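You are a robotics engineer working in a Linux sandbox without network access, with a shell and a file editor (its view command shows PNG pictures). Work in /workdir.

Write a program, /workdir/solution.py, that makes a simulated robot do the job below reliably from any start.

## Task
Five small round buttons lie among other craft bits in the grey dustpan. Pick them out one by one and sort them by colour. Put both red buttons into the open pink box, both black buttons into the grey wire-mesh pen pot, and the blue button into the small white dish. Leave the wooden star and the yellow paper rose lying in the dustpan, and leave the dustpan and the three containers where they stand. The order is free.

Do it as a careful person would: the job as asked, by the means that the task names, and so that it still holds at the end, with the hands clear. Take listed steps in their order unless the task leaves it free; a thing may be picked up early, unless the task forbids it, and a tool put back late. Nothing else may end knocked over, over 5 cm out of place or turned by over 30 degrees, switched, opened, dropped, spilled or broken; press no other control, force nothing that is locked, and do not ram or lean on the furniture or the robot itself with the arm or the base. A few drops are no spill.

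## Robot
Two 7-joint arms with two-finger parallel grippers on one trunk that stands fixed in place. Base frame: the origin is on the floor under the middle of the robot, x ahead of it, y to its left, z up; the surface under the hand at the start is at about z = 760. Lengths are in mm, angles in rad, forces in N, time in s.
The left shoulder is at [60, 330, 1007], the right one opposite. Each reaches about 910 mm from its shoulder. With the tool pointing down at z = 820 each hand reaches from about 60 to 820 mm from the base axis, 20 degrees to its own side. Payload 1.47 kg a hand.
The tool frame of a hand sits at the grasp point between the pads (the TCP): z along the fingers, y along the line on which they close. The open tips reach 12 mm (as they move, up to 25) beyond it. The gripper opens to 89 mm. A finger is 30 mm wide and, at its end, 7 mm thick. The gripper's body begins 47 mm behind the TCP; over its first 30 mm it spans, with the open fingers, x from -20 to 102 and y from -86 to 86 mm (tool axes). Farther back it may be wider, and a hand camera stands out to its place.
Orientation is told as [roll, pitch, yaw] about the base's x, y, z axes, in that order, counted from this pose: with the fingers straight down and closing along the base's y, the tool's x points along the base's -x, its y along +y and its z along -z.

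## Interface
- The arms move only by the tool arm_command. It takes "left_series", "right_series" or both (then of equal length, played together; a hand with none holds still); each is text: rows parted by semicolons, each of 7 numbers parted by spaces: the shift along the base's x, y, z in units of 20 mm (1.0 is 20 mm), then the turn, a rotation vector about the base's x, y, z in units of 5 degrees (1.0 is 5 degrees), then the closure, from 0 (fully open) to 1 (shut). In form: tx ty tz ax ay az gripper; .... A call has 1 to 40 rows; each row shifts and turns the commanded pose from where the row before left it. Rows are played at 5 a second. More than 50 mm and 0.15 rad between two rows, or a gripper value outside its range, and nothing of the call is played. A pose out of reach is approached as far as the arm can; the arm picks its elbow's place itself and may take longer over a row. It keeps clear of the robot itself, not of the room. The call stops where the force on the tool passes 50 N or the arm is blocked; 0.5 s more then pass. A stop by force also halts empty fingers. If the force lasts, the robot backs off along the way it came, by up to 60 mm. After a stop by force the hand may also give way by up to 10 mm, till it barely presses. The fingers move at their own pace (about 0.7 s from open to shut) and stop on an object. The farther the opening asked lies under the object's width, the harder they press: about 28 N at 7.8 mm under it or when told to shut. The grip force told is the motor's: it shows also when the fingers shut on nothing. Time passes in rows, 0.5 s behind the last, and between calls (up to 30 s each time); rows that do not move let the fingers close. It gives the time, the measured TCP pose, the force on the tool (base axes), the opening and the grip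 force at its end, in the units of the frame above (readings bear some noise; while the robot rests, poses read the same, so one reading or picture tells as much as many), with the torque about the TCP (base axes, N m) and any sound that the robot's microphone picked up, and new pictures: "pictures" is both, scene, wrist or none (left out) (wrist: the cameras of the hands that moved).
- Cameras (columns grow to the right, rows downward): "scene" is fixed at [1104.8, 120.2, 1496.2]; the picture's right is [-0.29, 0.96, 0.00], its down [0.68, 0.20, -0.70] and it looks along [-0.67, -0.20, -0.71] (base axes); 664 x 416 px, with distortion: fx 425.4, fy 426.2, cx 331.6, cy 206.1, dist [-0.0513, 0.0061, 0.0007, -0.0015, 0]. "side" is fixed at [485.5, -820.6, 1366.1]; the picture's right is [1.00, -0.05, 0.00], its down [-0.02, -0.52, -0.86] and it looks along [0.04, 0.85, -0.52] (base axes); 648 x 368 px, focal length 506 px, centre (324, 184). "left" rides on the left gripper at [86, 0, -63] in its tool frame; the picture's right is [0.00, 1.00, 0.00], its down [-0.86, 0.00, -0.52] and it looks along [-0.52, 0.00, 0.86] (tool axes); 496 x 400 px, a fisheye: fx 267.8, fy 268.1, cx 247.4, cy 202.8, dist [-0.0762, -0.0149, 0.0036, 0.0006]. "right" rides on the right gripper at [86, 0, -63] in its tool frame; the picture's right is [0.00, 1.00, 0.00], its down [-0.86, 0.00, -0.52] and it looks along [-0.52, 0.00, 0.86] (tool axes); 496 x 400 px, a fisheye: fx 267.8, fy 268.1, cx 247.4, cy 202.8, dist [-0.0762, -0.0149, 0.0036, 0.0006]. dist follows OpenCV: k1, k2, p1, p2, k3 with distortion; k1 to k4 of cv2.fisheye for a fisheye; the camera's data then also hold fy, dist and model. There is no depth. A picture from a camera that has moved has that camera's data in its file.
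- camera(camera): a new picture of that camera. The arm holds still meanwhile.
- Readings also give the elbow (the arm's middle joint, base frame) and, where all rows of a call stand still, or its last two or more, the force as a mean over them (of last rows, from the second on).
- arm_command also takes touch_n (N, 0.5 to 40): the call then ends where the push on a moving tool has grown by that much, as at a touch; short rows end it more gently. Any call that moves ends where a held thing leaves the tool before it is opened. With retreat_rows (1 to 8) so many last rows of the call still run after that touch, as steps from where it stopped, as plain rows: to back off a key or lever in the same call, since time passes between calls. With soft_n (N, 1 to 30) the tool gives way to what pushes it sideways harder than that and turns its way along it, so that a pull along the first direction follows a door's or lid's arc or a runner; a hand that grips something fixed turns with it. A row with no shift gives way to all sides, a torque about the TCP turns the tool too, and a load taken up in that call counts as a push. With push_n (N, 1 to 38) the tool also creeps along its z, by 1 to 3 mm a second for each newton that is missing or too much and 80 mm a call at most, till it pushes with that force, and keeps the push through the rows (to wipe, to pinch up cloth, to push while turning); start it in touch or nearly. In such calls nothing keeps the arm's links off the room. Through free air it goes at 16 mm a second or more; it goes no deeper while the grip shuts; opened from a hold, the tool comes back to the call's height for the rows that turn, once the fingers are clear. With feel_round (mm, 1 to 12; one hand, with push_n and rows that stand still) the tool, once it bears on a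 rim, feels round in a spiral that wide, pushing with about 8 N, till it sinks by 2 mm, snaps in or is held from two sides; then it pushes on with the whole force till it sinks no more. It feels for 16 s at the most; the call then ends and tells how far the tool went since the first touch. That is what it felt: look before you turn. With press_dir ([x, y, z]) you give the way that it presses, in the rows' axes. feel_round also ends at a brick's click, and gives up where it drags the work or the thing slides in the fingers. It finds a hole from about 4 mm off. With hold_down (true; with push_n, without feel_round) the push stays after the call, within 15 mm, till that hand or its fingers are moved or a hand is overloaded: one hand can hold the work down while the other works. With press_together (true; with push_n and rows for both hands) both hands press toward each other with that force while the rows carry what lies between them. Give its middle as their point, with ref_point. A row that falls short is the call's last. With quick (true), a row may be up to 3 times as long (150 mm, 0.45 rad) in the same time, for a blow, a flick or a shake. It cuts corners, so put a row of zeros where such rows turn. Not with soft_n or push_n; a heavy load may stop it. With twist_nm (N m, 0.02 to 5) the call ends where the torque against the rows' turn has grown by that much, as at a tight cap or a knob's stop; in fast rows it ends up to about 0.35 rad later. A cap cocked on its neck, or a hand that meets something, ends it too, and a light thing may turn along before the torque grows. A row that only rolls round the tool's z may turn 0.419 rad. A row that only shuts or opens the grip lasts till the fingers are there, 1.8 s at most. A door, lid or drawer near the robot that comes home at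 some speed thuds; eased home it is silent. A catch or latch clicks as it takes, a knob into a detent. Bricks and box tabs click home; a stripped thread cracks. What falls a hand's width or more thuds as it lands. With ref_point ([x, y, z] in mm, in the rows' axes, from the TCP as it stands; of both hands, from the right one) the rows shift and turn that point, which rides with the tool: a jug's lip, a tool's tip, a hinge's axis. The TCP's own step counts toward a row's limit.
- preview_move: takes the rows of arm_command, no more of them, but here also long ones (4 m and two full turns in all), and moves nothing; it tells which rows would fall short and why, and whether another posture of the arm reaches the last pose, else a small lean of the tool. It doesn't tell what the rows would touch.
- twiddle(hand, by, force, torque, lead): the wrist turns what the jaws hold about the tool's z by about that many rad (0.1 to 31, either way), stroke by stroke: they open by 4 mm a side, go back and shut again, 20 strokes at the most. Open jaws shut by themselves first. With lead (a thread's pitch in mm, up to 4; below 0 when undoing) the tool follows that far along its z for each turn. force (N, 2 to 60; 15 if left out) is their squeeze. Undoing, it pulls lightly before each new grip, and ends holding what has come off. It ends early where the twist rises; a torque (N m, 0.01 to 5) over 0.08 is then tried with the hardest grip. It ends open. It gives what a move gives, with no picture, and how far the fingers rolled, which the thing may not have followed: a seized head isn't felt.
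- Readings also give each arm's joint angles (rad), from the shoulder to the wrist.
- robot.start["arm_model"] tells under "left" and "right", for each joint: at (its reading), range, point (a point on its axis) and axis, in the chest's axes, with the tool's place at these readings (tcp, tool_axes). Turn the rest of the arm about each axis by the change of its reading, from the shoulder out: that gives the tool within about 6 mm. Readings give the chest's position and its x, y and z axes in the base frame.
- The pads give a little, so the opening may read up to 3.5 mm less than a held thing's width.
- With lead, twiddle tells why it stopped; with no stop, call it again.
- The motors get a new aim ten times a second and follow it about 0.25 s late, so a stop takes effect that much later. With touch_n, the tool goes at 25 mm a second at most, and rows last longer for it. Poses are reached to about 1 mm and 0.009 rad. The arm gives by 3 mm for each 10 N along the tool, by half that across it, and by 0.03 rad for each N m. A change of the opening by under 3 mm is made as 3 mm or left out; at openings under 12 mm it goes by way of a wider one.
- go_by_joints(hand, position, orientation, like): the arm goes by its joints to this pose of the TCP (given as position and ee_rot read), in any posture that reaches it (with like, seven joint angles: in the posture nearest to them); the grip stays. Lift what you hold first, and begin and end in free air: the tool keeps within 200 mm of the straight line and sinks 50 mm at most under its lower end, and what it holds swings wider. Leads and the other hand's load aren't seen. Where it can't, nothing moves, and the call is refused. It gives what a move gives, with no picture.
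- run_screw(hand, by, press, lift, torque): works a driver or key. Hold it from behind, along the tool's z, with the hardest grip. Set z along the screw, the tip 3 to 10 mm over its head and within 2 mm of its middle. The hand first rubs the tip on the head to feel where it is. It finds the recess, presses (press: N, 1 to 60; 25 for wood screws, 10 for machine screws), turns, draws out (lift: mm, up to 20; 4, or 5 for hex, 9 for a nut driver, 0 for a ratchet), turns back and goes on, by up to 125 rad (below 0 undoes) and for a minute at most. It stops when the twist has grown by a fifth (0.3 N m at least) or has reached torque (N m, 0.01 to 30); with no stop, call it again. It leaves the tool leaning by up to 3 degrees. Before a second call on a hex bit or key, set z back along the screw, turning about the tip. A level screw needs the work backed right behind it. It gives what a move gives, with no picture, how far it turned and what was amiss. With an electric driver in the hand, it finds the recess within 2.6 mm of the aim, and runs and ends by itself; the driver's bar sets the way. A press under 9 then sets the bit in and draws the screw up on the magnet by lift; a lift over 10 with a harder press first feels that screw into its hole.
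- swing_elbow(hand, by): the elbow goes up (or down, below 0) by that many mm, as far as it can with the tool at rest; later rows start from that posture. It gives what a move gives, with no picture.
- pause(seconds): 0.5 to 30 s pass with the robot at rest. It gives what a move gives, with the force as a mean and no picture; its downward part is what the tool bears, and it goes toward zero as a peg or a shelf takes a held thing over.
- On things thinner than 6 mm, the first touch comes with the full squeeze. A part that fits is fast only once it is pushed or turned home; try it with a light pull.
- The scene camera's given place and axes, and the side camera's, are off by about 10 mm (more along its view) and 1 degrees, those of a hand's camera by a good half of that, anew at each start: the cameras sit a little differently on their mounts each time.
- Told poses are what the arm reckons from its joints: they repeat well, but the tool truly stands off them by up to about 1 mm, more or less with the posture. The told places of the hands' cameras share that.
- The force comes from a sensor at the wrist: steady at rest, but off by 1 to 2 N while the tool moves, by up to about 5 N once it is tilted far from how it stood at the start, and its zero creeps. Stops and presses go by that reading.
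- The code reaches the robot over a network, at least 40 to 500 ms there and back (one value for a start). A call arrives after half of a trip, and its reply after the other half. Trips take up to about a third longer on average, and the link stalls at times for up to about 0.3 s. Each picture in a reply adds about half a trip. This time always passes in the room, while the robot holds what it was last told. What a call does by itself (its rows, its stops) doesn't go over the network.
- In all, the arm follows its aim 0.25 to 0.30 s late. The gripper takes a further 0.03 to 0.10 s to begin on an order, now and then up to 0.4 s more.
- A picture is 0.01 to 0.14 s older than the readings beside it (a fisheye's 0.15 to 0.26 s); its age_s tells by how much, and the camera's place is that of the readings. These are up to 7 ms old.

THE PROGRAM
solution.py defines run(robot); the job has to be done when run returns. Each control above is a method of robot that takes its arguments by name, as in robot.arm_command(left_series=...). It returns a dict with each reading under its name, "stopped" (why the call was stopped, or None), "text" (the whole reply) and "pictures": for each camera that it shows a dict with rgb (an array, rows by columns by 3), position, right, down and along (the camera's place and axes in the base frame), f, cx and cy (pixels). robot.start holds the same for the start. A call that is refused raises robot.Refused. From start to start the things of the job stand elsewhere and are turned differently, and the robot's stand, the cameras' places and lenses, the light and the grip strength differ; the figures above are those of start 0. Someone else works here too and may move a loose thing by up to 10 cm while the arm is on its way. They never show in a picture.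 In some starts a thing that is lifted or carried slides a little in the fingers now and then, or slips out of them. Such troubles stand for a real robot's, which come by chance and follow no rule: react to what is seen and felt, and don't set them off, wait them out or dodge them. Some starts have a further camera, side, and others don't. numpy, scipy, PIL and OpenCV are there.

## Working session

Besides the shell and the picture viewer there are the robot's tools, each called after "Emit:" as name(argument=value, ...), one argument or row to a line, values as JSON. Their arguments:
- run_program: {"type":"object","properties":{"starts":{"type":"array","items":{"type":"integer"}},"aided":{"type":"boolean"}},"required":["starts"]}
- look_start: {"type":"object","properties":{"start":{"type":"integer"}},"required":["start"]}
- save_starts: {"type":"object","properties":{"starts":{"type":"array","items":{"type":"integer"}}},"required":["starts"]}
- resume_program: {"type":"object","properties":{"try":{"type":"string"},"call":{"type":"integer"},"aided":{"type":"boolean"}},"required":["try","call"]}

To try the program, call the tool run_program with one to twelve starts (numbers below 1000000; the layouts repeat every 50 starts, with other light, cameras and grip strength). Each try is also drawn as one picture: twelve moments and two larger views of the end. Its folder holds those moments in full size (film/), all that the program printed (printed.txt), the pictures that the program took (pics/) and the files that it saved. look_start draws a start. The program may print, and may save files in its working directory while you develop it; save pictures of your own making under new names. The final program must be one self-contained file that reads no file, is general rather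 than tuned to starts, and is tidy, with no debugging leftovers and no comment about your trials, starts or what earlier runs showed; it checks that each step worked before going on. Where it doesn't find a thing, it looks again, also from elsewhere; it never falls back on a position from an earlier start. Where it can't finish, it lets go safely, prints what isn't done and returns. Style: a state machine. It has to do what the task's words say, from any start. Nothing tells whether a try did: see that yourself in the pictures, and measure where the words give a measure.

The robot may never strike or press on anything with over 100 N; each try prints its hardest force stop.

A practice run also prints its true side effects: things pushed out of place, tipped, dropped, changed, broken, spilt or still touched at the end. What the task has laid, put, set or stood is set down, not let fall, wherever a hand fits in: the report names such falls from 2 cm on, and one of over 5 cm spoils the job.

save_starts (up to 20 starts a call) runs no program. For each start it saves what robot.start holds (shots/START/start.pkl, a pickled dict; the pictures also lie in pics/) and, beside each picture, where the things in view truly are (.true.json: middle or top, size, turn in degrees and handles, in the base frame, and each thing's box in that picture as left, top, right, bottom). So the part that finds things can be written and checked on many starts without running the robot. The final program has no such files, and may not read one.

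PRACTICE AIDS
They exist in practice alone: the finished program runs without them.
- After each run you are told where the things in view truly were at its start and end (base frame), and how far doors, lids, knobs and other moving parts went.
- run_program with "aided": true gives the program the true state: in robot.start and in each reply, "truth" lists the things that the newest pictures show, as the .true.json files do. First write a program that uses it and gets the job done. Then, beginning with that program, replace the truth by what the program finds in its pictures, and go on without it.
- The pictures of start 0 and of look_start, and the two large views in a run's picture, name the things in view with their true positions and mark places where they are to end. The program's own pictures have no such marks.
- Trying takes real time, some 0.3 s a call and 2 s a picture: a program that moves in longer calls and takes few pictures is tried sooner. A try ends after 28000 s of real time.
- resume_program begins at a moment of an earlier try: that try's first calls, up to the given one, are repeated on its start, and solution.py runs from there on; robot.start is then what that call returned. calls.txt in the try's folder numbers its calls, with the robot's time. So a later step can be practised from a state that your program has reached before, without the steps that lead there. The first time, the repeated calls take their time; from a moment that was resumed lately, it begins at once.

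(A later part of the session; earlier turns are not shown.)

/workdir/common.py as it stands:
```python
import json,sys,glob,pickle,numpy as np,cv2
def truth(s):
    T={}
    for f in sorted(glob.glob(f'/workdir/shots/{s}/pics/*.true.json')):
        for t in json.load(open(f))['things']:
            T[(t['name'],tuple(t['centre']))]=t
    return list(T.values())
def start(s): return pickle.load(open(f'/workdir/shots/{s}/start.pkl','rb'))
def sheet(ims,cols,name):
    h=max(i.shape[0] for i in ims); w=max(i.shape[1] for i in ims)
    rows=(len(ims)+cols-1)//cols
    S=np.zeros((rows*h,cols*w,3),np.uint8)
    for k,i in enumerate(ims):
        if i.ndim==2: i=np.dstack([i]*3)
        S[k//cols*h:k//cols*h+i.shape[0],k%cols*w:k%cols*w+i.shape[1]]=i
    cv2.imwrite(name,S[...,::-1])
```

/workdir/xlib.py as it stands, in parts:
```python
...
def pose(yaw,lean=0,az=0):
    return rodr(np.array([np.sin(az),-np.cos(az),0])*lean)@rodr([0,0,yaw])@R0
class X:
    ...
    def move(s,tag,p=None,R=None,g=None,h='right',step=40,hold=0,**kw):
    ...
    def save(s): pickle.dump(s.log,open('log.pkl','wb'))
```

```bash
cd /workdir; ls runs/004_start0 runs/004_start0/pics | head -70; grep -E '^(park|show|g[01]|v[0-9]|touch|lift|close)' runs/004_start0/printed.txt | cut -c1-200; cat runs/004_start0/calls.txt | head -5 | cut -c1-200
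```

```text
runs/004_start0:
calls.txt
film
film.png
log.pkl
pics
printed.txt
solution.py

runs/004_start0/pics:
000_left.json
000_left.png
000_right.json
000_right.png
000_scene.json
000_scene.png
000_side.json
000_side.png
005_side.json
005_side.png
007_side.json
007_side.png
009_side.json
009_side.png
012_side.json
012_side.png
014_side.json
014_side.png
015_right.json
015_right.png
017_right.json
017_right.png
018_right.json
018_right.png
019_right.json
019_right.png
021_right.json
021_right.png
022_right.json
022_right.png
023_right.json
023_right.png
026_right.json
026_right.png
027_right.json
027_right.png
028_right.json
028_right.png
030_right.json
030_right.png
031_right.json
031_right.png
031_scene.json
031_scene.png
032_side.json
032_side.png
034_right.json
034_right.png
035_right.json
035_right.png
park t 3.0 p [330.4, 430.0, 1130.2] rot [0.0, 0.002, 0.0] F [0.1, -0.2, -0.1] w 88.9 gf 0.1 q [0.916, -0.946, -0.641, 2.065, -0.532, 1.871, -2.81] stop None
show t 6.1 p [489.9, -570.2, 1150.2] rot [0.0, -0.541, -1.573] F [0.0, 0.0, -0.1] w 88.9 gf 0.0 q [0.52, -0.14, -0.724, 1.744, -0.63, 1.415, -1.702] stop None
g0.00 t 7.5 p [490.0, -569.6, 1150.2] rot [0.0, -0.541, -1.569] F [0.0, -0.1, 0.2] w 88.9 gf 0.0 q [0.522, -0.143, -0.723, 1.745, -0.632, 1.414, -1.7] stop None
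g0.55 t 9.4 p [490.1, -569.6, 1150.2] rot [0.0, -0.541, -1.569] F [0.0, 0.0, 0.2] w 40.6 gf 0.0 q [0.522, -0.143, -0.723, 1.745, -0.632, 1.414, -1.7] stop None
g0.75 t 11.1 p [490.1, -569.6, 1150.2] rot [0.0, -0.541, -1.569] F [-0.1, 0.1, 0.2] w 22.2 gf 0.0 q [0.522, -0.143, -0.723, 1.745, -0.632, 1.414, -1.7] stop None
g1.00 t 12.8 p [490.1, -569.6, 1150.2] rot [0.0, -0.541, -1.569] F [0.0, 0.1, 0.3] w 0.0 gf 20.7 q [0.522, -0.143, -0.723, 1.745, -0.632, 1.414, -1.7] stop None
show2 t 15.9 p [490.2, -568.8, 1149.9] rot [0.541, 0.002, 3.14] F [0.2, 0.5, 0.1] w 21.8 gf 0.1 q [0.394, -0.129, -0.609, 1.749, -0.611, 1.401, -0.138] stop None
v0 t 18.6 p [500.4, -199.9, 1049.3] rot [0.002, -0.007, -2.599] F [0.4, 0.5, 0.2] w 88.9 gf 0.1 q [0.7, -0.07, -0.396, 1.874, -0.031, 1.337, -0.23] stop None
v1 t 20.8 p [470.1, 61.1, 950.4] rot [0.0, 0.002, -2.402] F [0.5, 0.0, 0.5] w 88.9 gf 0.1 q [0.956, 0.344, -0.229, 1.655, 0.084, 1.152, -0.035] stop None
v2 t 22.7 p [470.4, 60.3, 879.7] rot [-0.003, 0.0, -1.567] F [0.0, 0.1, 0.2] w 88.9 gf 0.1 q [0.836, 0.407, -0.087, 1.763, 0.045, 0.976, -0.845] stop None
v3 t 25.9 p [469.4, 61.1, 880.4] rot [-0.002, -0.002, 0.004] F [0.1, 0.0, 0.3] w 88.9 gf 0.1 q [0.635, 0.408, 0.148, 1.763, -0.073, 0.977, -2.334] stop None
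v4 t 29.3 p [471.0, 52.9, 829.8] rot [-0.003, 0.003, -1.571] F [0.2, 0.1, 0.2] w 37.1 gf 0.0 q [0.852, 0.466, -0.115, 1.833, 0.077, 0.848, -0.873] stop None
v5 t 30.3 p [469.7, 52.8, 797.2] rot [-0.003, 0.003, -1.571] F [0.2, 0.2, 0.2] w 37.1 gf 0.1 q [0.845, 0.52, -0.105, 1.852, 0.082, 0.773, -0.876] stop None
touch t 32.3 p [470.6, 53.1, 788.6] rot [-0.003, 0.003, -1.571] F [0.1, 0.3, 0.7] w 37.1 gf 0.0 q [0.841, 0.538, -0.101, 1.852, 0.082, 0.756, -0.876] stop stopped in row 7 (right hand): the force on t
lift t 33.1 p [470.4, 53.0, 788.7] rot [-0.003, 0.003, -1.571] F [0.1, 0.1, 0.3] w 37.1 gf 0.0 q [0.841, 0.538, -0.101, 1.854, 0.082, 0.756, -0.876] stop None
close t 34.1 p [469.9, 53.2, 789.9] rot [-0.002, 0.005, -1.576] F [0.6, 0.0, 1.9] w 21.4 gf 27.3 q [0.841, 0.534, -0.101, 1.857, 0.082, 0.754, -0.871] stop None
lift t 44.1 p [375.2, -298.1, 835.5] rot [-0.002, 0.003, -1.576] F [0.0, -0.1, 0.1] w 21.1 gf 27.5 q [0.527, -0.314, -0.454, 2.754, -0.209, 0.684, -1.311] stop None
1 3.0 s arm_command
2 6.1 s arm_command
3 7.5 s arm_command
4 7.6 s camera
5 9.4 s arm_command
```

View /workdir/runs/004_start0/film.png

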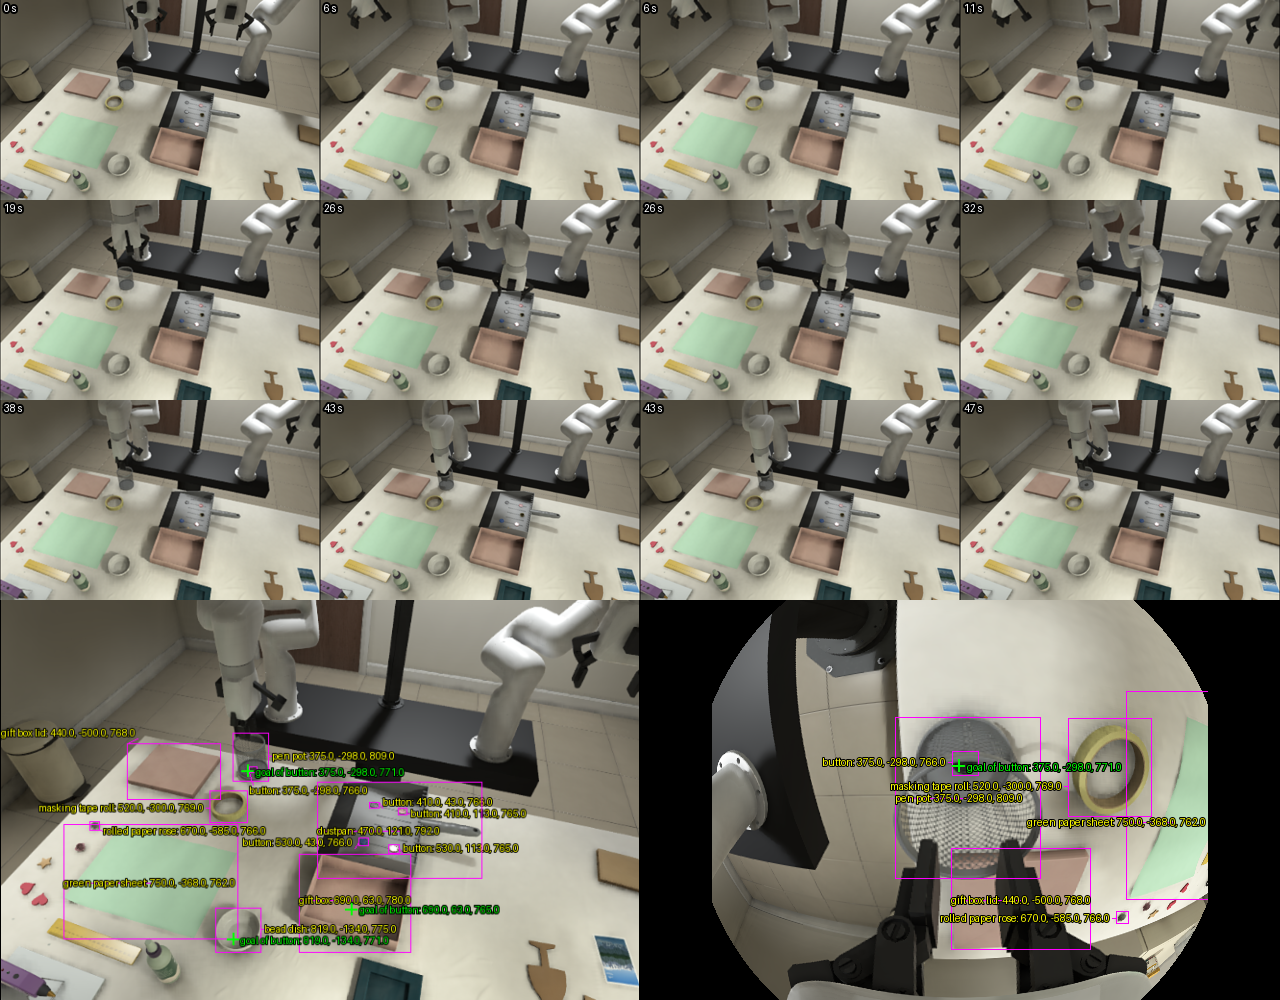

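```bash
cd /workdir; python3 - <<'E'
from common import *
L=pickle.load(open('runs/004_start0/log.pkl','rb'))
S=[r['pictures']['side']['rgb'] for t,r in L if t=='side']
sheet([s[:,150:500] for s in S[:6]],3,'pics/a.png')
W=[r['pictures']['right']['rgb'] for t,r in L if 'right' in r.get('pictures',{})]
sheet(W[:12],4,'pics/b.png')
for t,r in L:
    if 'right' in r.get('pictures',{}):
        p=r['pictures']['right']; print(t,r['right_position'],p['position'],p['age_s'])
print(L[3][1].keys(),L[3][0])
E
```

```text
v0 [500.4, -199.9, 1049.3] [ 573.9 -155.3 1111.4] 0.231
v1 [470.1, 61.1, 950.4] [ 533.3  119.3 1013.1] 0.201
v2 [470.4, 60.3, 879.7] [469.7 146.3 942.8] 0.204
v3 [469.4, 61.1, 880.4] [382.5  60.9 943. ] 0.204
v4 [471.0, 52.9, 829.8] [470.3 138.4 893.1] 0.212
v5 [469.7, 52.8, 797.2] [469.3 138.9 860.3] 0.228
touch [470.6, 53.1, 788.6] [470.2 139.1 851.6] 0.218
close [469.9, 53.2, 789.9] [469.6 138.8 852.9] 0.211
up [469.7, 52.6, 919.0] [469.8 138.3 981.8] 0.212
overpot [375.0, -297.9, 909.7] [ 374.9 -212.1  972.8] 0.211
overpot [375.3, -297.9, 875.8] [ 375.3 -212.1  938.9] 0.211
inpot [375.1, -298.1, 831.4] [ 375.  -212.4  894.6] 0.21
open [375.2, -298.1, 835.4] [ 374.9 -212.3  898.5] 0.221
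out [374.6, -297.8, 909.9] [ 374.4 -211.9  972.9] 0.231
dict_keys(['stopped', 'text', 'taken', 'truth', 'pictures']) side
```

View /workdir/pics/a.png

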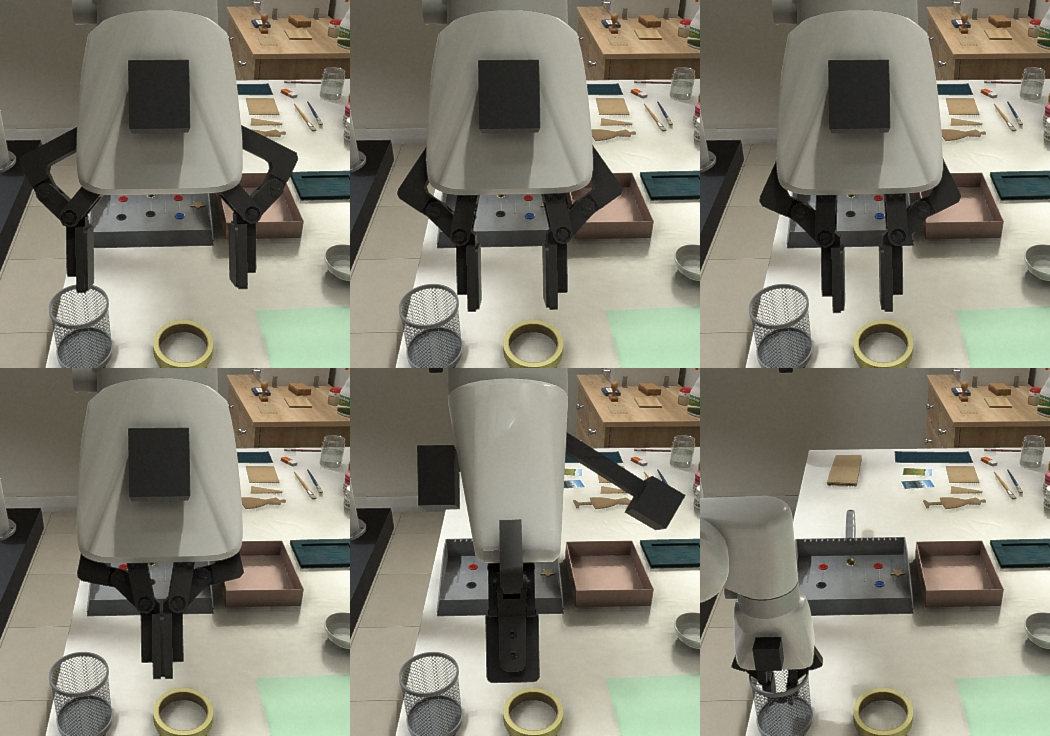

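View /workdir/pics/b.png

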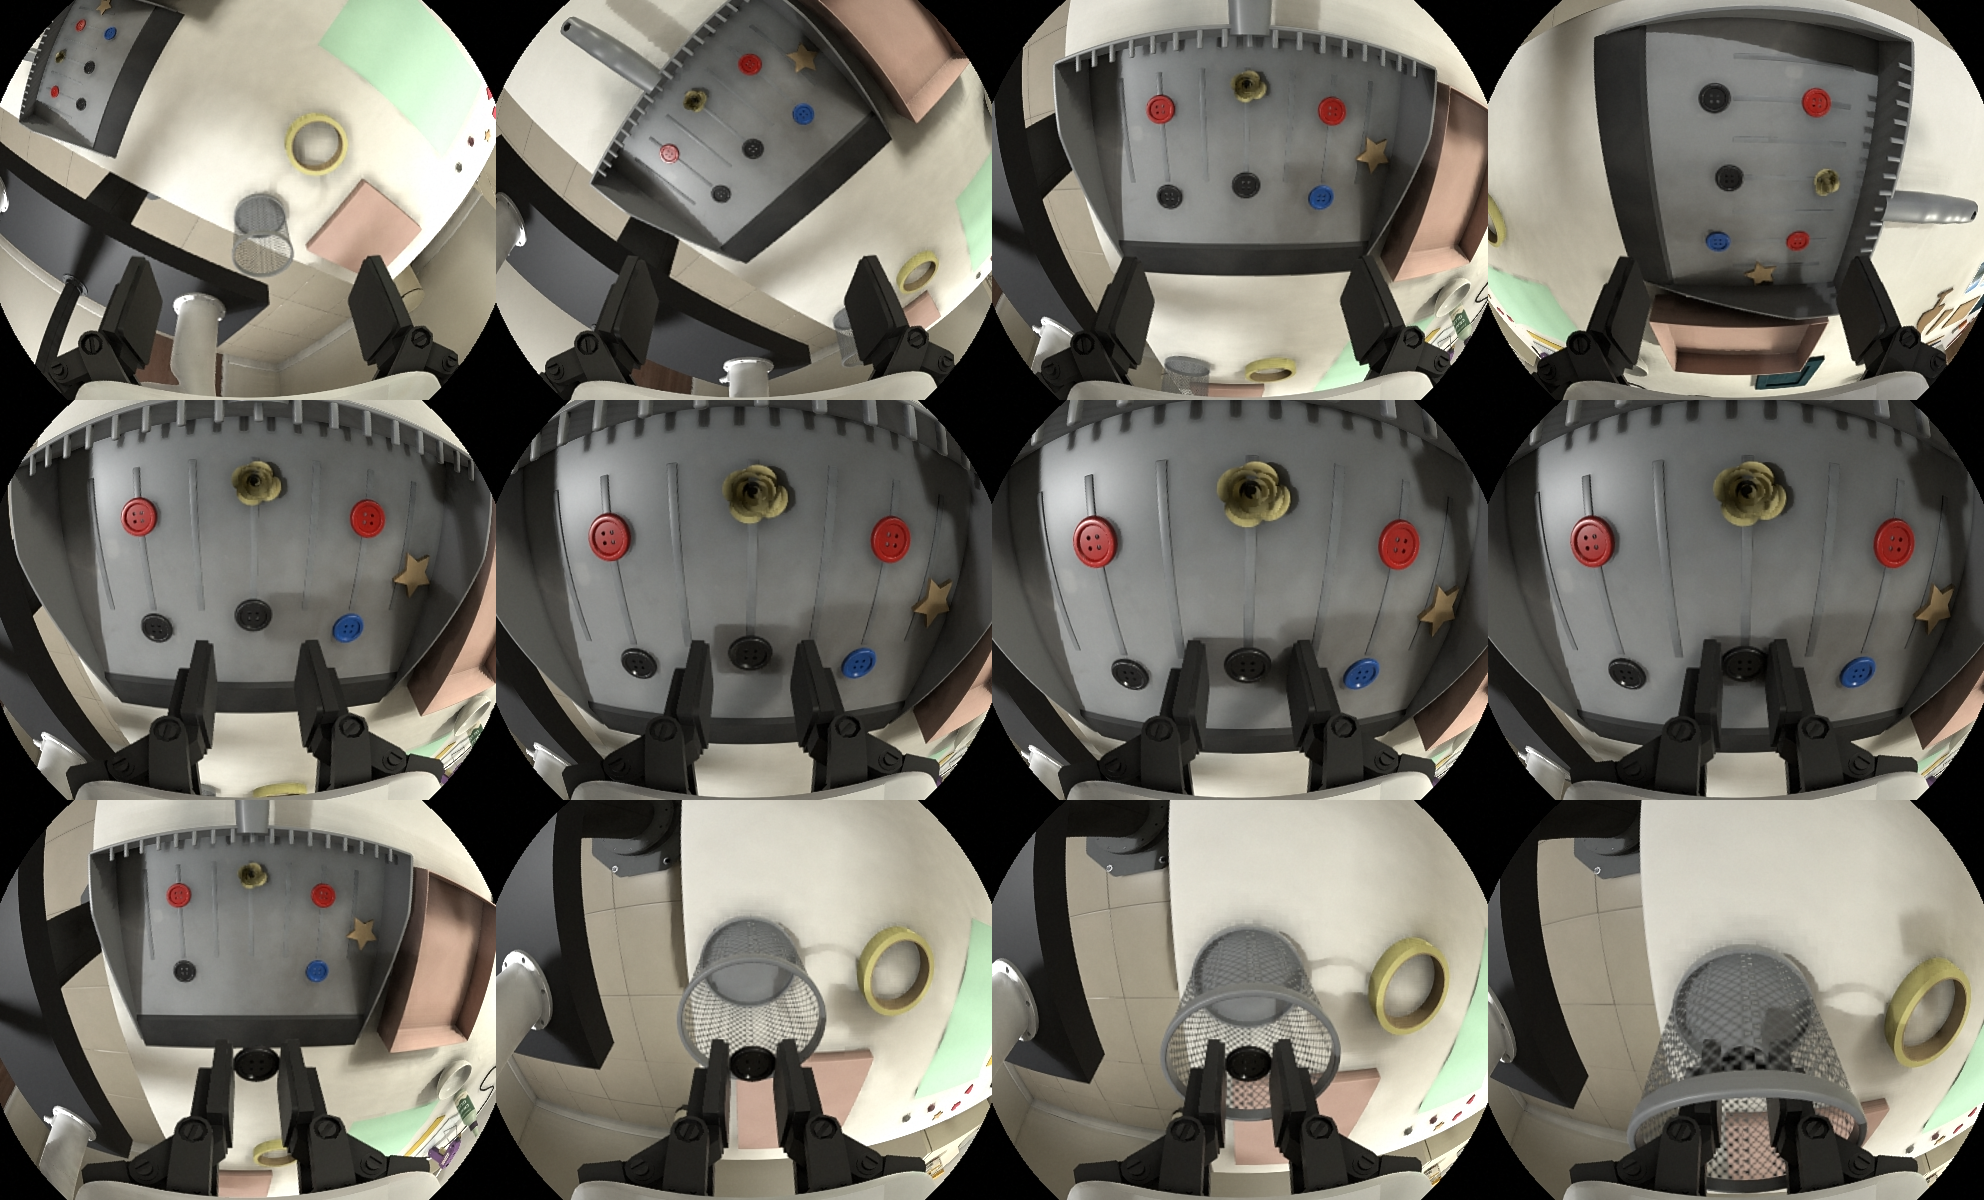

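```bash
cd /workdir; cat xlib.py - > solution.py <<'E'
def run(robot):
    x=X(robot); T=robot.start['truth']
    get=lambda n:[np.array(t['centre'],float) for t in T if t['name']==n]
    x.move('park',[330,430,1130],h='left')
    pan=get('dustpan')[0]; dish=get('bead dish')[0]; pot=get('pen pot')[0]; box=get('gift box')[0]
    def cam(tag,c,yaw,lean=0,az=0):
        R=pose(yaw,lean,az); x.move(tag,np.array(c)-R@[86,0,-63],R,hold=2,pictures='wrist')
    def prev(tag,p,R):
        d=np.array(p,float)-x.p(); w=Rot.from_matrix(R@x.R().T).as_rotvec()
        r=robot.preview_move(right_series=' '.join('%.4f'%v for v in np.r_[d/20,np.degrees(w)/5,.7]))
        print('PREV',tag,{k:v for k,v in r.items() if k not in('truth','pictures')})
    x.move('v0',[500,-150,1100],pose(-1.5),g=.7)
    cam('s1',[500,-50,1200],-2.7)
    cam('s2',[720,-100,1150],-2.8,.5,.3)
    for yaw in(-3.14,-1.57,0):
        R=pose(yaw); x.move('p',[pan[0],pan[1]-60,930],R,hold=2,pictures='wrist')
    x.move('v0',[500,-150,1000],pose(-1.5))
    x.move('v0',[500,-150,1000],pose(-3))
    for p in ([262,-277,835],[240,-300,835],[220,-330,835],[200,-330,835],[180,-330,835],[262,-277,790],[230,-277,790],[230,-100,790],[780,-330,790],[785,-330,790],[790,-330,790]):
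        prev(str(p),p,pose(-3))
    az=np.arctan2(pot[1]+330,pot[0]-60)
    x.move('pot',[pot[0],pot[1],990],pose(az-np.pi),hold=2,pictures='wrist')
    x.move('pot',[pot[0],pot[1],920],pose(az-np.pi),hold=2,pictures='wrist')
    x.move('pot',[pot[0],pot[1],845],pose(az-np.pi),g=.75,hold=2,pictures='wrist')
    x.move('pot',[pot[0],pot[1],990],pose(az-np.pi))
    az=np.arctan2(dish[1]+330,dish[0]-60)
    lean=.87 if dish[0]>800 else 0
    R=pose(az-np.pi,lean,az); z=R[:,2]
    tip=np.array([dish[0],dish[1],766+20*np.sin(lean)])
    x.move('dish',tip-25*z-150*z+[0,0,50],R,hold=2,pictures='wrist')
    x.move('dish',tip-25*z-60*z+[0,0,20],R,hold=2,pictures='wrist')
    x.move('dish',tip-25*z+[0,0,20],R,hold=2,pictures='both')
    x.move('dish',tip-25*z-[0,0,10],R,step=2,touch_n=2,pictures='both')
    print('TIP',x.p()+25*z,dish)
    x.move('dish',tip-25*z+[0,0,20],R)
    x.move('dish',tip-25*z-150*z+[0,0,50],R)
    az=np.arctan2(box[1]+330,box[0]-60)
    lean=.45 if box[0]>700 else 0
    R=pose(az-np.pi,lean,az); z=R[:,2]; tip=np.array([box[0],box[1],765+15*np.sin(lean)])
    x.move('box',tip-25*z-150*z+[0,0,30],R,hold=2,pictures='wrist')
    x.move('box',tip-25*z+[0,0,15],R,hold=2,pictures='wrist')
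    x.move('box',tip-25*z-[0,0,10],R,step=2,touch_n=2)
    print('TIP',x.p()+25*z,box)
    x.move('box',tip-25*z-150*z+[0,0,30],R)
    x.save()
E
```

```text
(no output)
```

Emit:
run_program(
  starts=[4,28],
  aided=true,
)

```text
start 4: the program ran to its end; ended at 64 s after 34 calls; force stops 0; side effects: none; picture: runs/005_start4/film.png
truly, at the start (base frame, mm): button middle [430.0, 79.0, 765.0], turned -90.0 degrees; gift box middle [590.0, 29.0, 780.0], turned -90.0 degrees; button middle [310.0, 79.0, 765.0], turned -90.0 degrees; button middle [310.0, 9.0, 766.0], turned -90.0 degrees; pen pot middle [262.0, -277.0, 809.0], turned -154.0 degrees; button middle [370.0, 19.0, 766.0], turned -90.0 degrees; button middle [430.0, 9.0, 766.0], turned -90.0 degrees; bead dish middle [567.0, -137.0, 775.0], turned -8.0 degrees; masking tape roll middle [420.0, -300.0, 769.0], turned -90.0 degrees; dustpan middle [370.0, 87.0, 792.0], turned -90.0 degrees; rolled paper rose middle [370.0, 94.0, 769.0], turned -90.0 degrees; wooden star middle [470.0, 47.0, 766.0], turned -90.0 degrees
truly, at the end (base frame, mm): button middle [430.0, 79.0, 765.0], turned -90.0 degrees; gift box middle [590.0, 29.0, 780.0], turned -90.0 degrees; button middle [310.0, 79.0, 765.0], turned -90.0 degrees; button middle [310.0, 9.0, 766.0], turned -90.0 degrees; pen pot middle [262.0, -277.0, 809.0], turned -154.0 degrees; button middle [370.0, 19.0, 766.0], turned -90.0 degrees; button middle [430.0, 9.0, 766.0], turned -90.0 degrees; bead dish middle [567.0, -137.0, 775.0], turned -8.0 degrees; wooden star middle [470.0, 47.0, 766.0], turned -90.0 degrees; photo frame middle [776.0, 125.0, 765.0], turned -90.0 degrees; dustpan middle [370.0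, 87.0, 792.0], turned -90.0 degrees; rolled paper rose middle [370.0, 94.0, 769.0], turned -90.0 degrees; glue bottle cap middle [825.0, -225.0, 880.0], turned -105.0 degrees; glue bottle middle [825.0, -225.0, 824.0], turned -105.0 degrees; masking tape roll middle [420.0, -300.0, 769.0], turned -90.0 degrees; printer print key middle [983.0, 109.0, 791.0], slid to -0.0 (shut 0.0, open 2.0)
truly, parts that move: printer print key slides from 0 (shut) to 2 (open) mm: -0 at the start, -0 to -0 on the way, -0 at the end
1.438, 0.183] stop None
pot t 35.9 p [261.2, -277.3, 920.1] rot [0.002, -0.002, -2.885] F [0.0, 0.1, 0.1] w 26.6 gf 0.0 q [0.482, -1.007, -0.206, 2.906, -0.185, 1.239, 0.176] stop None
pot t 37.7 p [262.1, -276.8, 845.1] rot [0.002, 0.003, -2.885] F [-0.1, 0.0, 0.0] w 22.7 gf 0.1 q [0.463, -0.874, -0.267, 3.075, -0.257, 0.935, 0.187] stop None
pot t 39.5 p [262.0, -277.5, 989.9] rot [0.002, 0.007, -2.885] F [0.0, 0.1, 0.0] w 22.7 gf 0.1 q [0.513, -1.023, -0.178, 2.716, -0.157, 1.436, 0.183] stop None
dish t 42.5 p [567.0, -136.5, 990.4] rot [-0.009, -0.009, -2.775] F [-0.2, -0.1, 0.0] w 22.7 gf 0.0 q [0.583, 0.246, -0.253, 1.672, 0.073, 1.243, -0.052] stop None
dish t 44.5 p [566.9, -137.2, 871.4] rot [0.002, 0.0, -2.775] F [-0.1, 0.2, -0.1] w 22.7 gf 0.0 q [0.614, 0.354, -0.276, 1.883, 0.117, 0.92, -0.082] stop None
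dish t 46.3 p [567.9, -136.8, 810.7] rot [0.002, 0.0, -2.784] F [0.0, 0.2, 0.1] w 22.7 gf 0.0 q [0.595, 0.456, -0.25, 1.927, 0.154, 0.777, -0.098] stop None
dish t 49.7 p [566.3, -137.1, 793.2] rot [0.002, 0.0, -2.784] F [-0.2, 0.0, 0.6] w 22.7 gf 0.1 q [0.588, 0.485, -0.241, 1.939, 0.164, 0.735, -0.105] stop stopped in row 11 (right hand): the force on the tool changed by as much as was asked; the commanded pose now lies on the row's line, as far along as the tool got
TIP [ 566.3 -137.1  768.2] [ 567. -137.  775.]
dish t 51.0 p [567.9, -137.0, 810.9] rot [0.002, 0.002, -2.775] F [-0.2, 0.0, -0.1] w 22.7 gf 0.1 q [0.59, 0.454, -0.244, 1.927, 0.15, 0.777, -0.105] stop None
dish t 52.9 p [566.1, -137.1, 990.7] rot [-0.005, 0.002, -2.775] F [-0.1, 0.0, -0.2] w 22.7 gf 0.1 q [0.59, 0.232, -0.257, 1.693, 0.068, 1.223, -0.051] stop None
box t 55.1 p [590.3, 28.7, 970.2] rot [0.0, -0.003, -2.55] F [-0.2, -0.1, -0.1] w 22.7 gf 0.0 q [0.674, 0.627, -0.126, 1.161, 0.075, 1.361, -0.035] stop None
box t 57.5 p [589.4, 29.5, 805.0] rot [0.0, -0.002, -2.548] F [-0.1, 0.1, 0.3] w 22.7 gf 0.1 q [0.696, 0.761, -0.138, 1.421, 0.115, 0.969, -0.059] stop None
box t 60.8 p [589.7, 29.7, 787.2] rot [-0.002, 0.005, -2.539] F [-0.2, -0.1, 0.8] w 22.7 gf 0.2 q [0.691, 0.784, -0.129, 1.438, 0.117, 0.922, -0.072] stop stopped in row 12 (right hand): the force on the tool changed by as much as was asked; the commanded pose now lies on the row's line, as far along as the tool got
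TIP [589.7  29.7 762.2] [590.  29. 780.]
box t 63.4 p [590.5, 29.2, 969.4] rot [0.002, 0.0, -2.545] F [0.0, 0.0, 0.2] w 22.7 gf 0.0 q [0.679, 0.627, -0.129, 1.166, 0.077, 1.354, -0.04] stop None

start 28: the program ran to its end; ended at 54 s after 34 calls; force stops 0; side effects: none; picture: runs/005_start28/film.png
truly, at the start (base frame, mm): button middle [608.0, 120.0, 765.0], turned -90.0 degrees; gift box middle [768.0, 70.0, 780.0], turned -90.0 degrees; button middle [488.0, 120.0, 765.0], turned -90.0 degrees; button middle [488.0, 50.0, 766.0], turned -90.0 degrees; pen pot middle [589.0, -226.0, 809.0], turned 87.0 degrees; button middle [548.0, 60.0, 766.0], turned -90.0 degrees; button middle [608.0, 50.0, 766.0], turned -90.0 degrees; bead dish middle [915.0, -108.0, 775.0], turned 162.0 degrees; masking tape roll middle [520.0, -350.0, 769.0], turned -90.0 degrees; dustpan middle [548.0, 128.0, 792.0], turned -90.0 degrees; rolled paper rose middle [548.0, 135.0, 769.0], turned -90.0 degrees
truly, at the end (base frame, mm): button middle [608.0, 120.0, 765.0], turned -90.0 degrees; gift box middle [768.0, 70.0, 780.0], turned -90.0 degrees; button middle [488.0, 120.0, 765.0], turned -90.0 degrees; button middle [488.0, 50.0, 766.0], turned -90.0 degrees; pen pot middle [589.0, -226.0, 809.0], turned 87.0 degrees; button middle [548.0, 60.0, 766.0], turned -90.0 degrees; button middle [608.0, 50.0, 766.0], turned -90.0 degrees; bead dish middle [915.0, -108.0, 775.0], turned 162.0 degrees; wooden star middle [648.0, 88.0, 766.0], turned -90.0 degrees; dustpan middle [548.0, 128.0, 792.0], turned -90.0 degrees; rolled paper rose middle [548.0, 135.0, 769.0], turned -90.0 degrees; photo frame middle [954.0, 166.0, 765.0], turned -90.0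 degrees; glue bottle cap middle [925.0, -275.0, 880.0], turned -105.0 degrees; cardboard dress cut-out middle [755.0, 385.0, 762.0], turned -85.0 degrees; glue bottle middle [925.0, -275.0, 824.0], turned -105.0 degrees; printer print key middle [1083.0, 59.0, 791.0], slid to -0.0 (shut 0.0, open 2.0)
truly, parts that move: printer print key slides from 0 (shut) to 2 (open) mm: -0 at the start, -0 to -0 on the way, -0 at the end; printer power key slides from 0 (shut) to 2 (open) mm: -0 at the start, -0 to -0 on the way, -0 at the end
, 1.698, 0.012, 1.225, -0.01] stop None
pot t 28.9 p [588.3, -225.9, 919.3] rot [-0.004, -0.002, -2.944] F [0.1, 0.3, 0.3] w 26.8 gf 0.1 q [0.227, 0.271, -0.037, 1.838, 0.014, 1.035, -0.012] stop None
pot t 30.3 p [589.6, -226.1, 845.3] rot [0.005, 0.0, -2.944] F [0.0, 0.3, 0.3] w 21.6 gf 0.0 q [0.278, 0.375, -0.089, 1.92, 0.035, 0.848, -0.026] stop None
pot t 31.8 p [588.7, -226.1, 990.1] rot [0.005, 0.0, -2.955] F [-0.1, 0.0, 0.1] w 21.6 gf 0.0 q [0.278, 0.218, -0.091, 1.703, 0.014, 1.22, -0.003] stop None
dish t 34.2 p [785.5, -141.7, 943.6] rot [-0.003, 0.873, -2.885] F [0.2, 0.0, 0.5] w 21.6 gf 0.0 q [0.257, 0.595, 0.007, 1.723, 0.07, -0.049, -0.068] stop None
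dish t 35.8 p [852.1, -123.8, 856.1] rot [-0.003, 0.868, -2.894] F [0.3, 0.1, 0.3] w 21.6 gf 0.0 q [0.271, 0.983, -0.014, 1.309, 0.07, -0.019, -0.051] stop None
dish t 37.2 p [896.8, -113.2, 817.8] rot [0.009, 0.869, -2.876] F [0.0, 0.2, 0.0] w 21.6 gf 0.0 q [0.265, 1.292, -0.019, 0.845, 0.058, 0.134, -0.047] stop None
dish t 40.7 p [897.0, -112.8, 795.5] rot [-0.003, 0.869, -2.894] F [0.3, 0.5, 1.0] w 21.6 gf 0.1 q [0.269, 1.358, -0.024, 0.787, 0.061, 0.129, -0.033] stop stopped in row 14 (right hand): the force on the tool changed by as much as was asked; the commanded pose now lies on the row's line, as far along as the tool got
TIP [ 915.49 -108.    779.38] [ 915. -108.  775.]
dish t 42.4 p [896.3, -113.3, 816.8] rot [-0.005, 0.873, -2.887] F [0.0, 0.4, 0.1] w 21.6 gf 0.0 q [0.26, 1.29, -0.007, 0.853, 0.058, 0.124, -0.052] stop None
dish t 44.8 p [785.4, -141.3, 945.3] rot [-0.002, 0.873, -2.893] F [-0.1, 0.1, 0.1] w 21.6 gf 0.0 q [0.278, 0.593, -0.016, 1.723, 0.07, -0.045, -0.054] stop None
box t 46.8 p [702.3, 33.2, 959.1] rot [0.0, 0.448, -2.625] F [0.0, 0.5, 0.2] w 21.6 gf 0.1 q [0.515, 0.639, 0.0, 1.332, 0.0, 0.723, -0.002] stop None
box t 48.9 p [757.7, 64.4, 808.9] rot [0.0, 0.447, -2.625] F [-0.1, -0.2, 0.5] w 21.6 gf 0.1 q [0.511, 1.121, 0.005, 0.929, -0.005, 0.646, 0.002] stop None
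box t 51.9 p [759.1, 64.7, 791.2] rot [0.0, 0.447, -2.625] F [-0.1, 0.4, 0.8] w 21.6 gf 0.1 q [0.511, 1.159, 0.005, 0.909, -0.007, 0.627, 0.0] stop stopped in row 12 (right hand): the force on the tool changed by as much as was asked; the commanded pose now lies on the row's line, as far along as the tool got
TIP [768.57  70.05 768.69] [768.  70. 780.]
box t 53.6 p [701.5, 32.1, 959.6] rot [0.002, 0.454, -2.627] F [-0.1, 0.2, 0.2] w 21.6 gf 0.0 q [0.506, 0.63, 0.012, 1.347, -0.01, 0.71, 0.005] stop None
```

```bash
cd /workdir; grep PREV runs/005_start4/printed.txt | cut -c1-330; python3 - <<'E'
from common import *
for s in range(50):
    T=truth(s); g=lambda n:[np.array(t['centre'][:2],float) for t in T if t['name']==n]
    if g('masking tape roll'):
        b=g('masking tape roll')[0]+[405,75]
        d=b-g('bead dish')[0]
        if np.linalg.norm(d)<170: print(s,d,round(np.linalg.norm(d)),'dish',g('bead dish')[0],'box',round(np.linalg.norm(b-g('gift box')[0])),'pot',round(np.linalg.norm(b-g('pen pot')[0])))
L=pickle.load(open('runs/005_start4/log.pkl','rb'))
seen={}
for t,r in L:
    for k in r.get('truth',[]): seen[k['name']]=(k['centre'],k['size'])
for k,v in seen.items(): print(k,v)
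W=[r['pictures']['right']['rgb'] for t,r in L if 'right' in r.get('pictures',{})]
L=pickle.load(open('runs/005_start28/log.pkl','rb'))
W2=[r['pictures']['right']['rgb'] for t,r in L if 'right' in r.get('pictures',{})]
sheet([W[i] for i in(0,1,5,8,9,12)]+[W2[i] for i in(0,1,8,9,11,12)],4,'pics/b.png')
E
```

```text
PREV [262, -277, 835] {'stopped': None, 'text': 'every row is in reach', 'every row is in reach': ''}
PREV [240, -300, 835] {'stopped': None, 'text': 'every row is in reach', 'every row is in reach': ''}
PREV [220, -330, 835] {'stopped': None, 'text': 'every row is in reach', 'every row is in reach': ''}
PREV [200, -330, 835] {'stopped': None, 'text': 'every row is in reach', 'every row is in reach': ''}
PREV [180, -330, 835] {'stopped': None, 'text': 'right hand would fall short: row 1 (row 1: joint 2, 4 at its end (1 is at the shoulder); short by 21.0 mm and 0.0 rad; another posture of the arm reaches the last pose)', 'right hand would fall short': 'row 1 (row 1: joint 2, 4 at its end (1 is at the shoulder); short by 21.0 mm a
PREV [262, -277, 790] {'stopped': None, 'text': 'every row is in reach', 'every row is in reach': ''}
PREV [230, -277, 790] {'stopped': None, 'text': 'every row is in reach', 'every row is in reach': ''}
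PREV [230, -100, 790] {'stopped': None, 'text': 'every row is in reach', 'every row is in reach': ''}
PREV [780, -330, 790] {'stopped': None, 'text': 'every row is in reach', 'every row is in reach': ''}
PREV [785, -330, 790] {'stopped': None, 'text': 'every row is in reach', 'every row is in reach': ''}
PREV [790, -330, 790] {'stopped': None, 'text': 'right hand would fall short: row 1 (row 1: the arm is stretched; short by 6.0 mm and 0.0 rad; no clear posture reaches the last pose from here; it does with the tool turned by [0.035, -0.262, 0.0] rad about the base axes)', 'right hand would fall short': 'row 1 (row 1: the arm is 
0 [106. -91.] 140 dish [ 819. -134.] box 372 pot 555
1 [124. -79.] 147 dish [ 751. -196.] box 379 pot 310
2 [153. -70.] 168 dish [ 672. -155.] box 384 pot 315
3 [110. -66.] 128 dish [ 715. -259.] box 353 pot 511
10 [  28. -157.] 159 dish [ 797. -168.] box 494 pot 219
17 [ 21. -97.] 99 dish [ 804. -178.] box 239 pot 553
23 [  91. -129.] 158 dish [ 784. -146.] box 397 pot 522
26 [ 106. -122.] 162 dish [ 769. -153.] box 382 pot 548
28 [  10. -167.] 167 dish [ 915. -108.] box 379 pot 340
35 [  42. -104.] 112 dish [ 833. -221.] box 387 pot 410
39 [  11. -133.] 133 dish [814. -92.] box 380 pot 341
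48 [  35. -145.] 149 dish [ 840. -130.] box 354 pot 280Traceback (most recent call last):
  File "<stdin>", line 11, in <module>
KeyError: 'size'
```

View /workdir/pics/b.png

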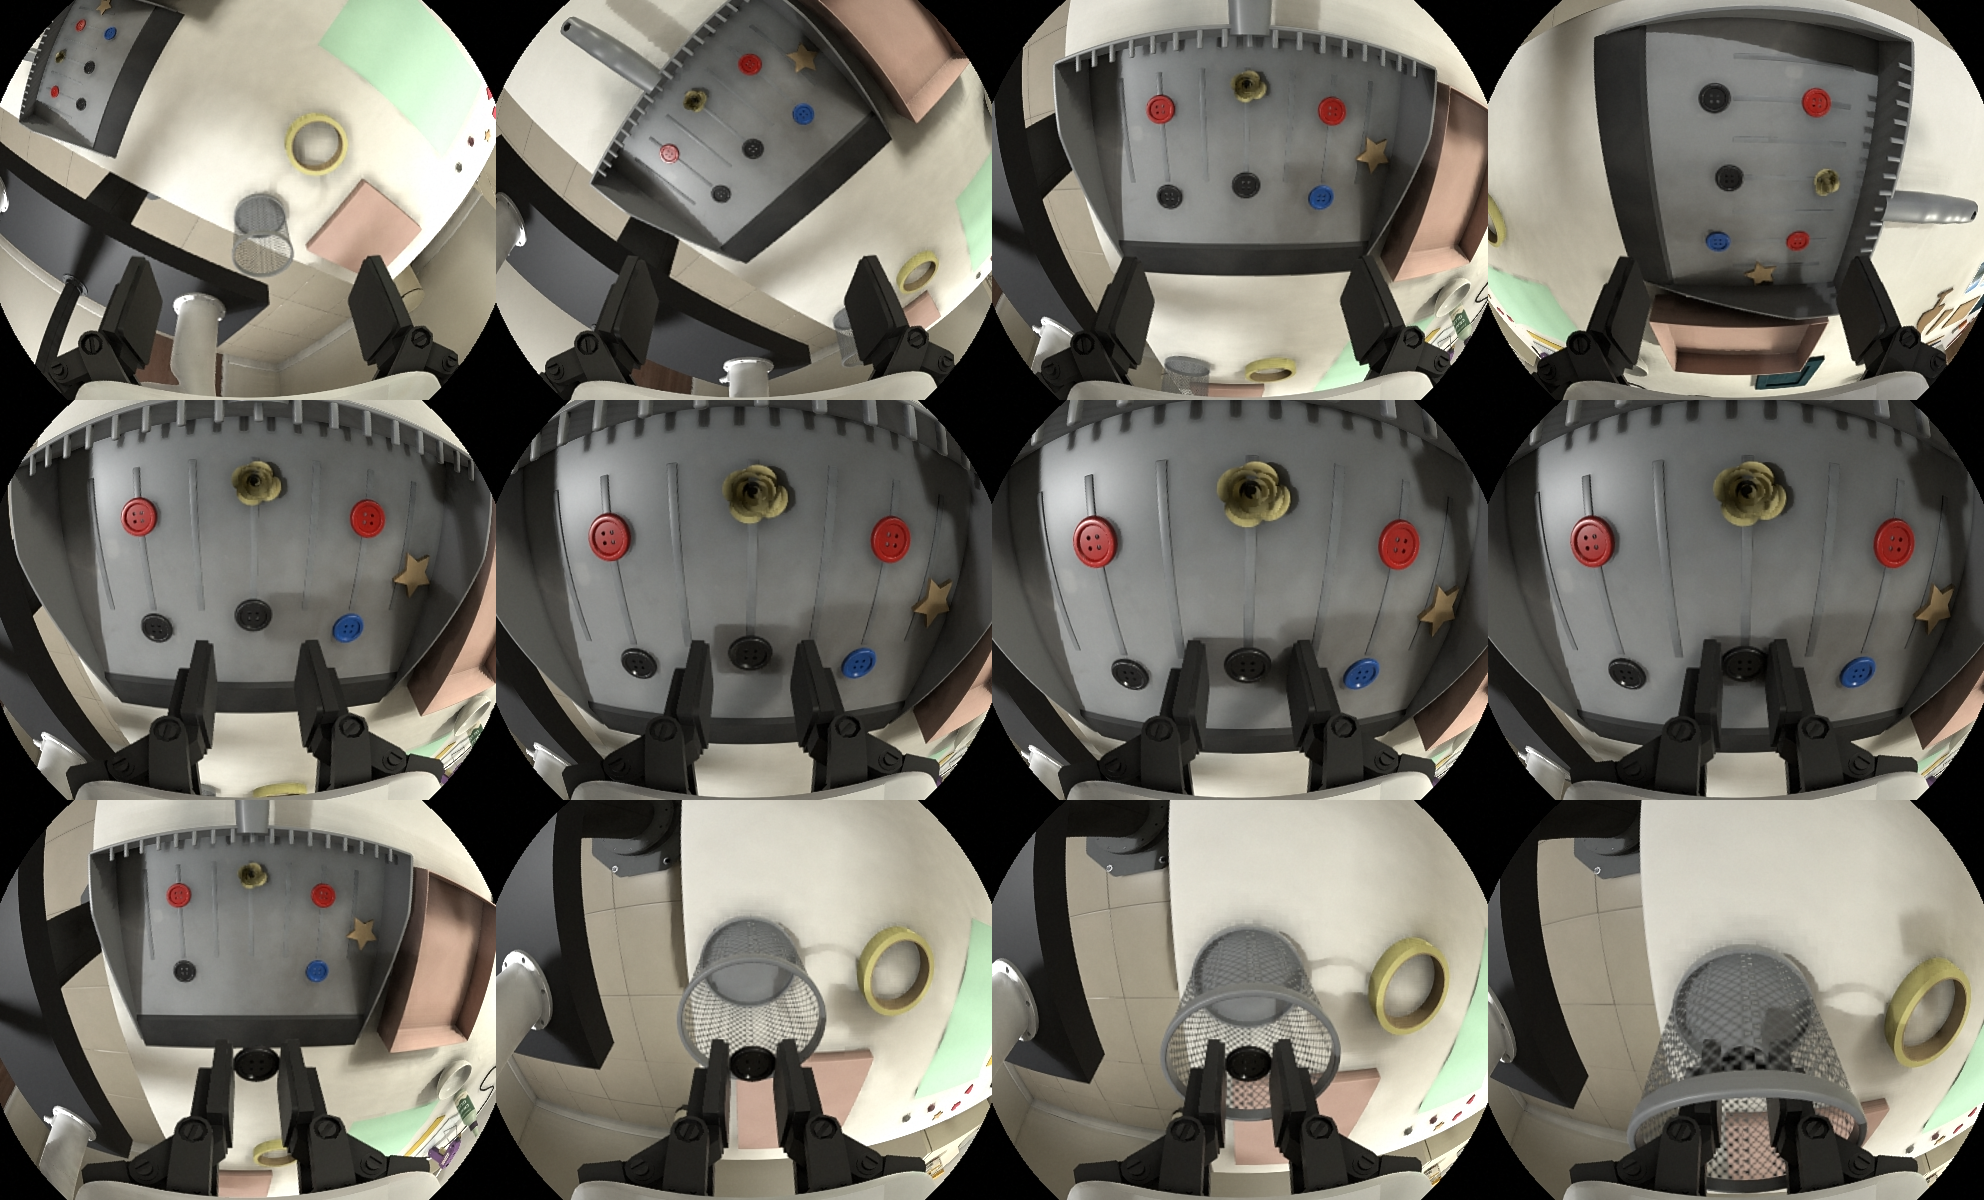

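```bash
cd /workdir; python3 - <<'E'
from common import *
L=pickle.load(open('runs/005_start4/log.pkl','rb'))
seen={}
for t,r in L:
    for k in r.get('truth',[]): seen[k['name']]=(k.get('centre'),k.get('size'))
for k,v in seen.items(): print(k,v)
W=[r['pictures']['right']['rgb'] for t,r in L if 'right' in r.get('pictures',{})]
L=pickle.load(open('runs/005_start28/log.pkl','rb'))
W2=[r['pictures']['right']['rgb'] for t,r in L if 'right' in r.get('pictures',{})]
sheet([W[i] for i in(0,1,8,9)]+[W2[i] for i in(1,8,9,12)],4,'pics/b.png')
E
```

```text
button ([430.0, 9.0, 766.0], [22.0, 21.0, 4.0])
gift box ([590.0, 29.0, 780.0], [190.0, 150.0, 40.0])
pen pot ([262.0, -277.0, 809.0], [80.0, 80.0, 98.0])
bead dish ([567.0, -137.0, 775.0], [85.0, 83.0, 30.0])
masking tape roll ([420.0, -300.0, 769.0], [88.0, 88.0, 18.0])
dustpan ([370.0, 87.0, 792.0], [343.0, 245.0, 64.0])
wooden star ([470.0, 47.0, 766.0], [31.0, 32.0, 4.0])
rolled paper rose ([370.0, 94.0, 769.0], [25.0, 24.0, 12.0])
cardboard base ([349.0, 678.0, 765.0], [106.0, 238.0, 10.0])
glue bottle cap ([825.0, -225.0, 880.0], [15.0, 15.0, 23.0])
green paper sheet ([650.0, -368.0, 762.0], None)
glue bottle ([825.0, -225.0, 824.0], [39.0, 39.0, 128.0])
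photo frame ([776.0, 125.0, 765.0], [113.0, 157.0, 10.0])
ruler ([815.0, -400.0, 761.0], [200.0, 34.0, 3.0])
gift box lid ([340.0, -500.0, 768.0], [196.0, 156.0, 16.0])
printer print key ([983.0, 109.0, 791.0], None)
```

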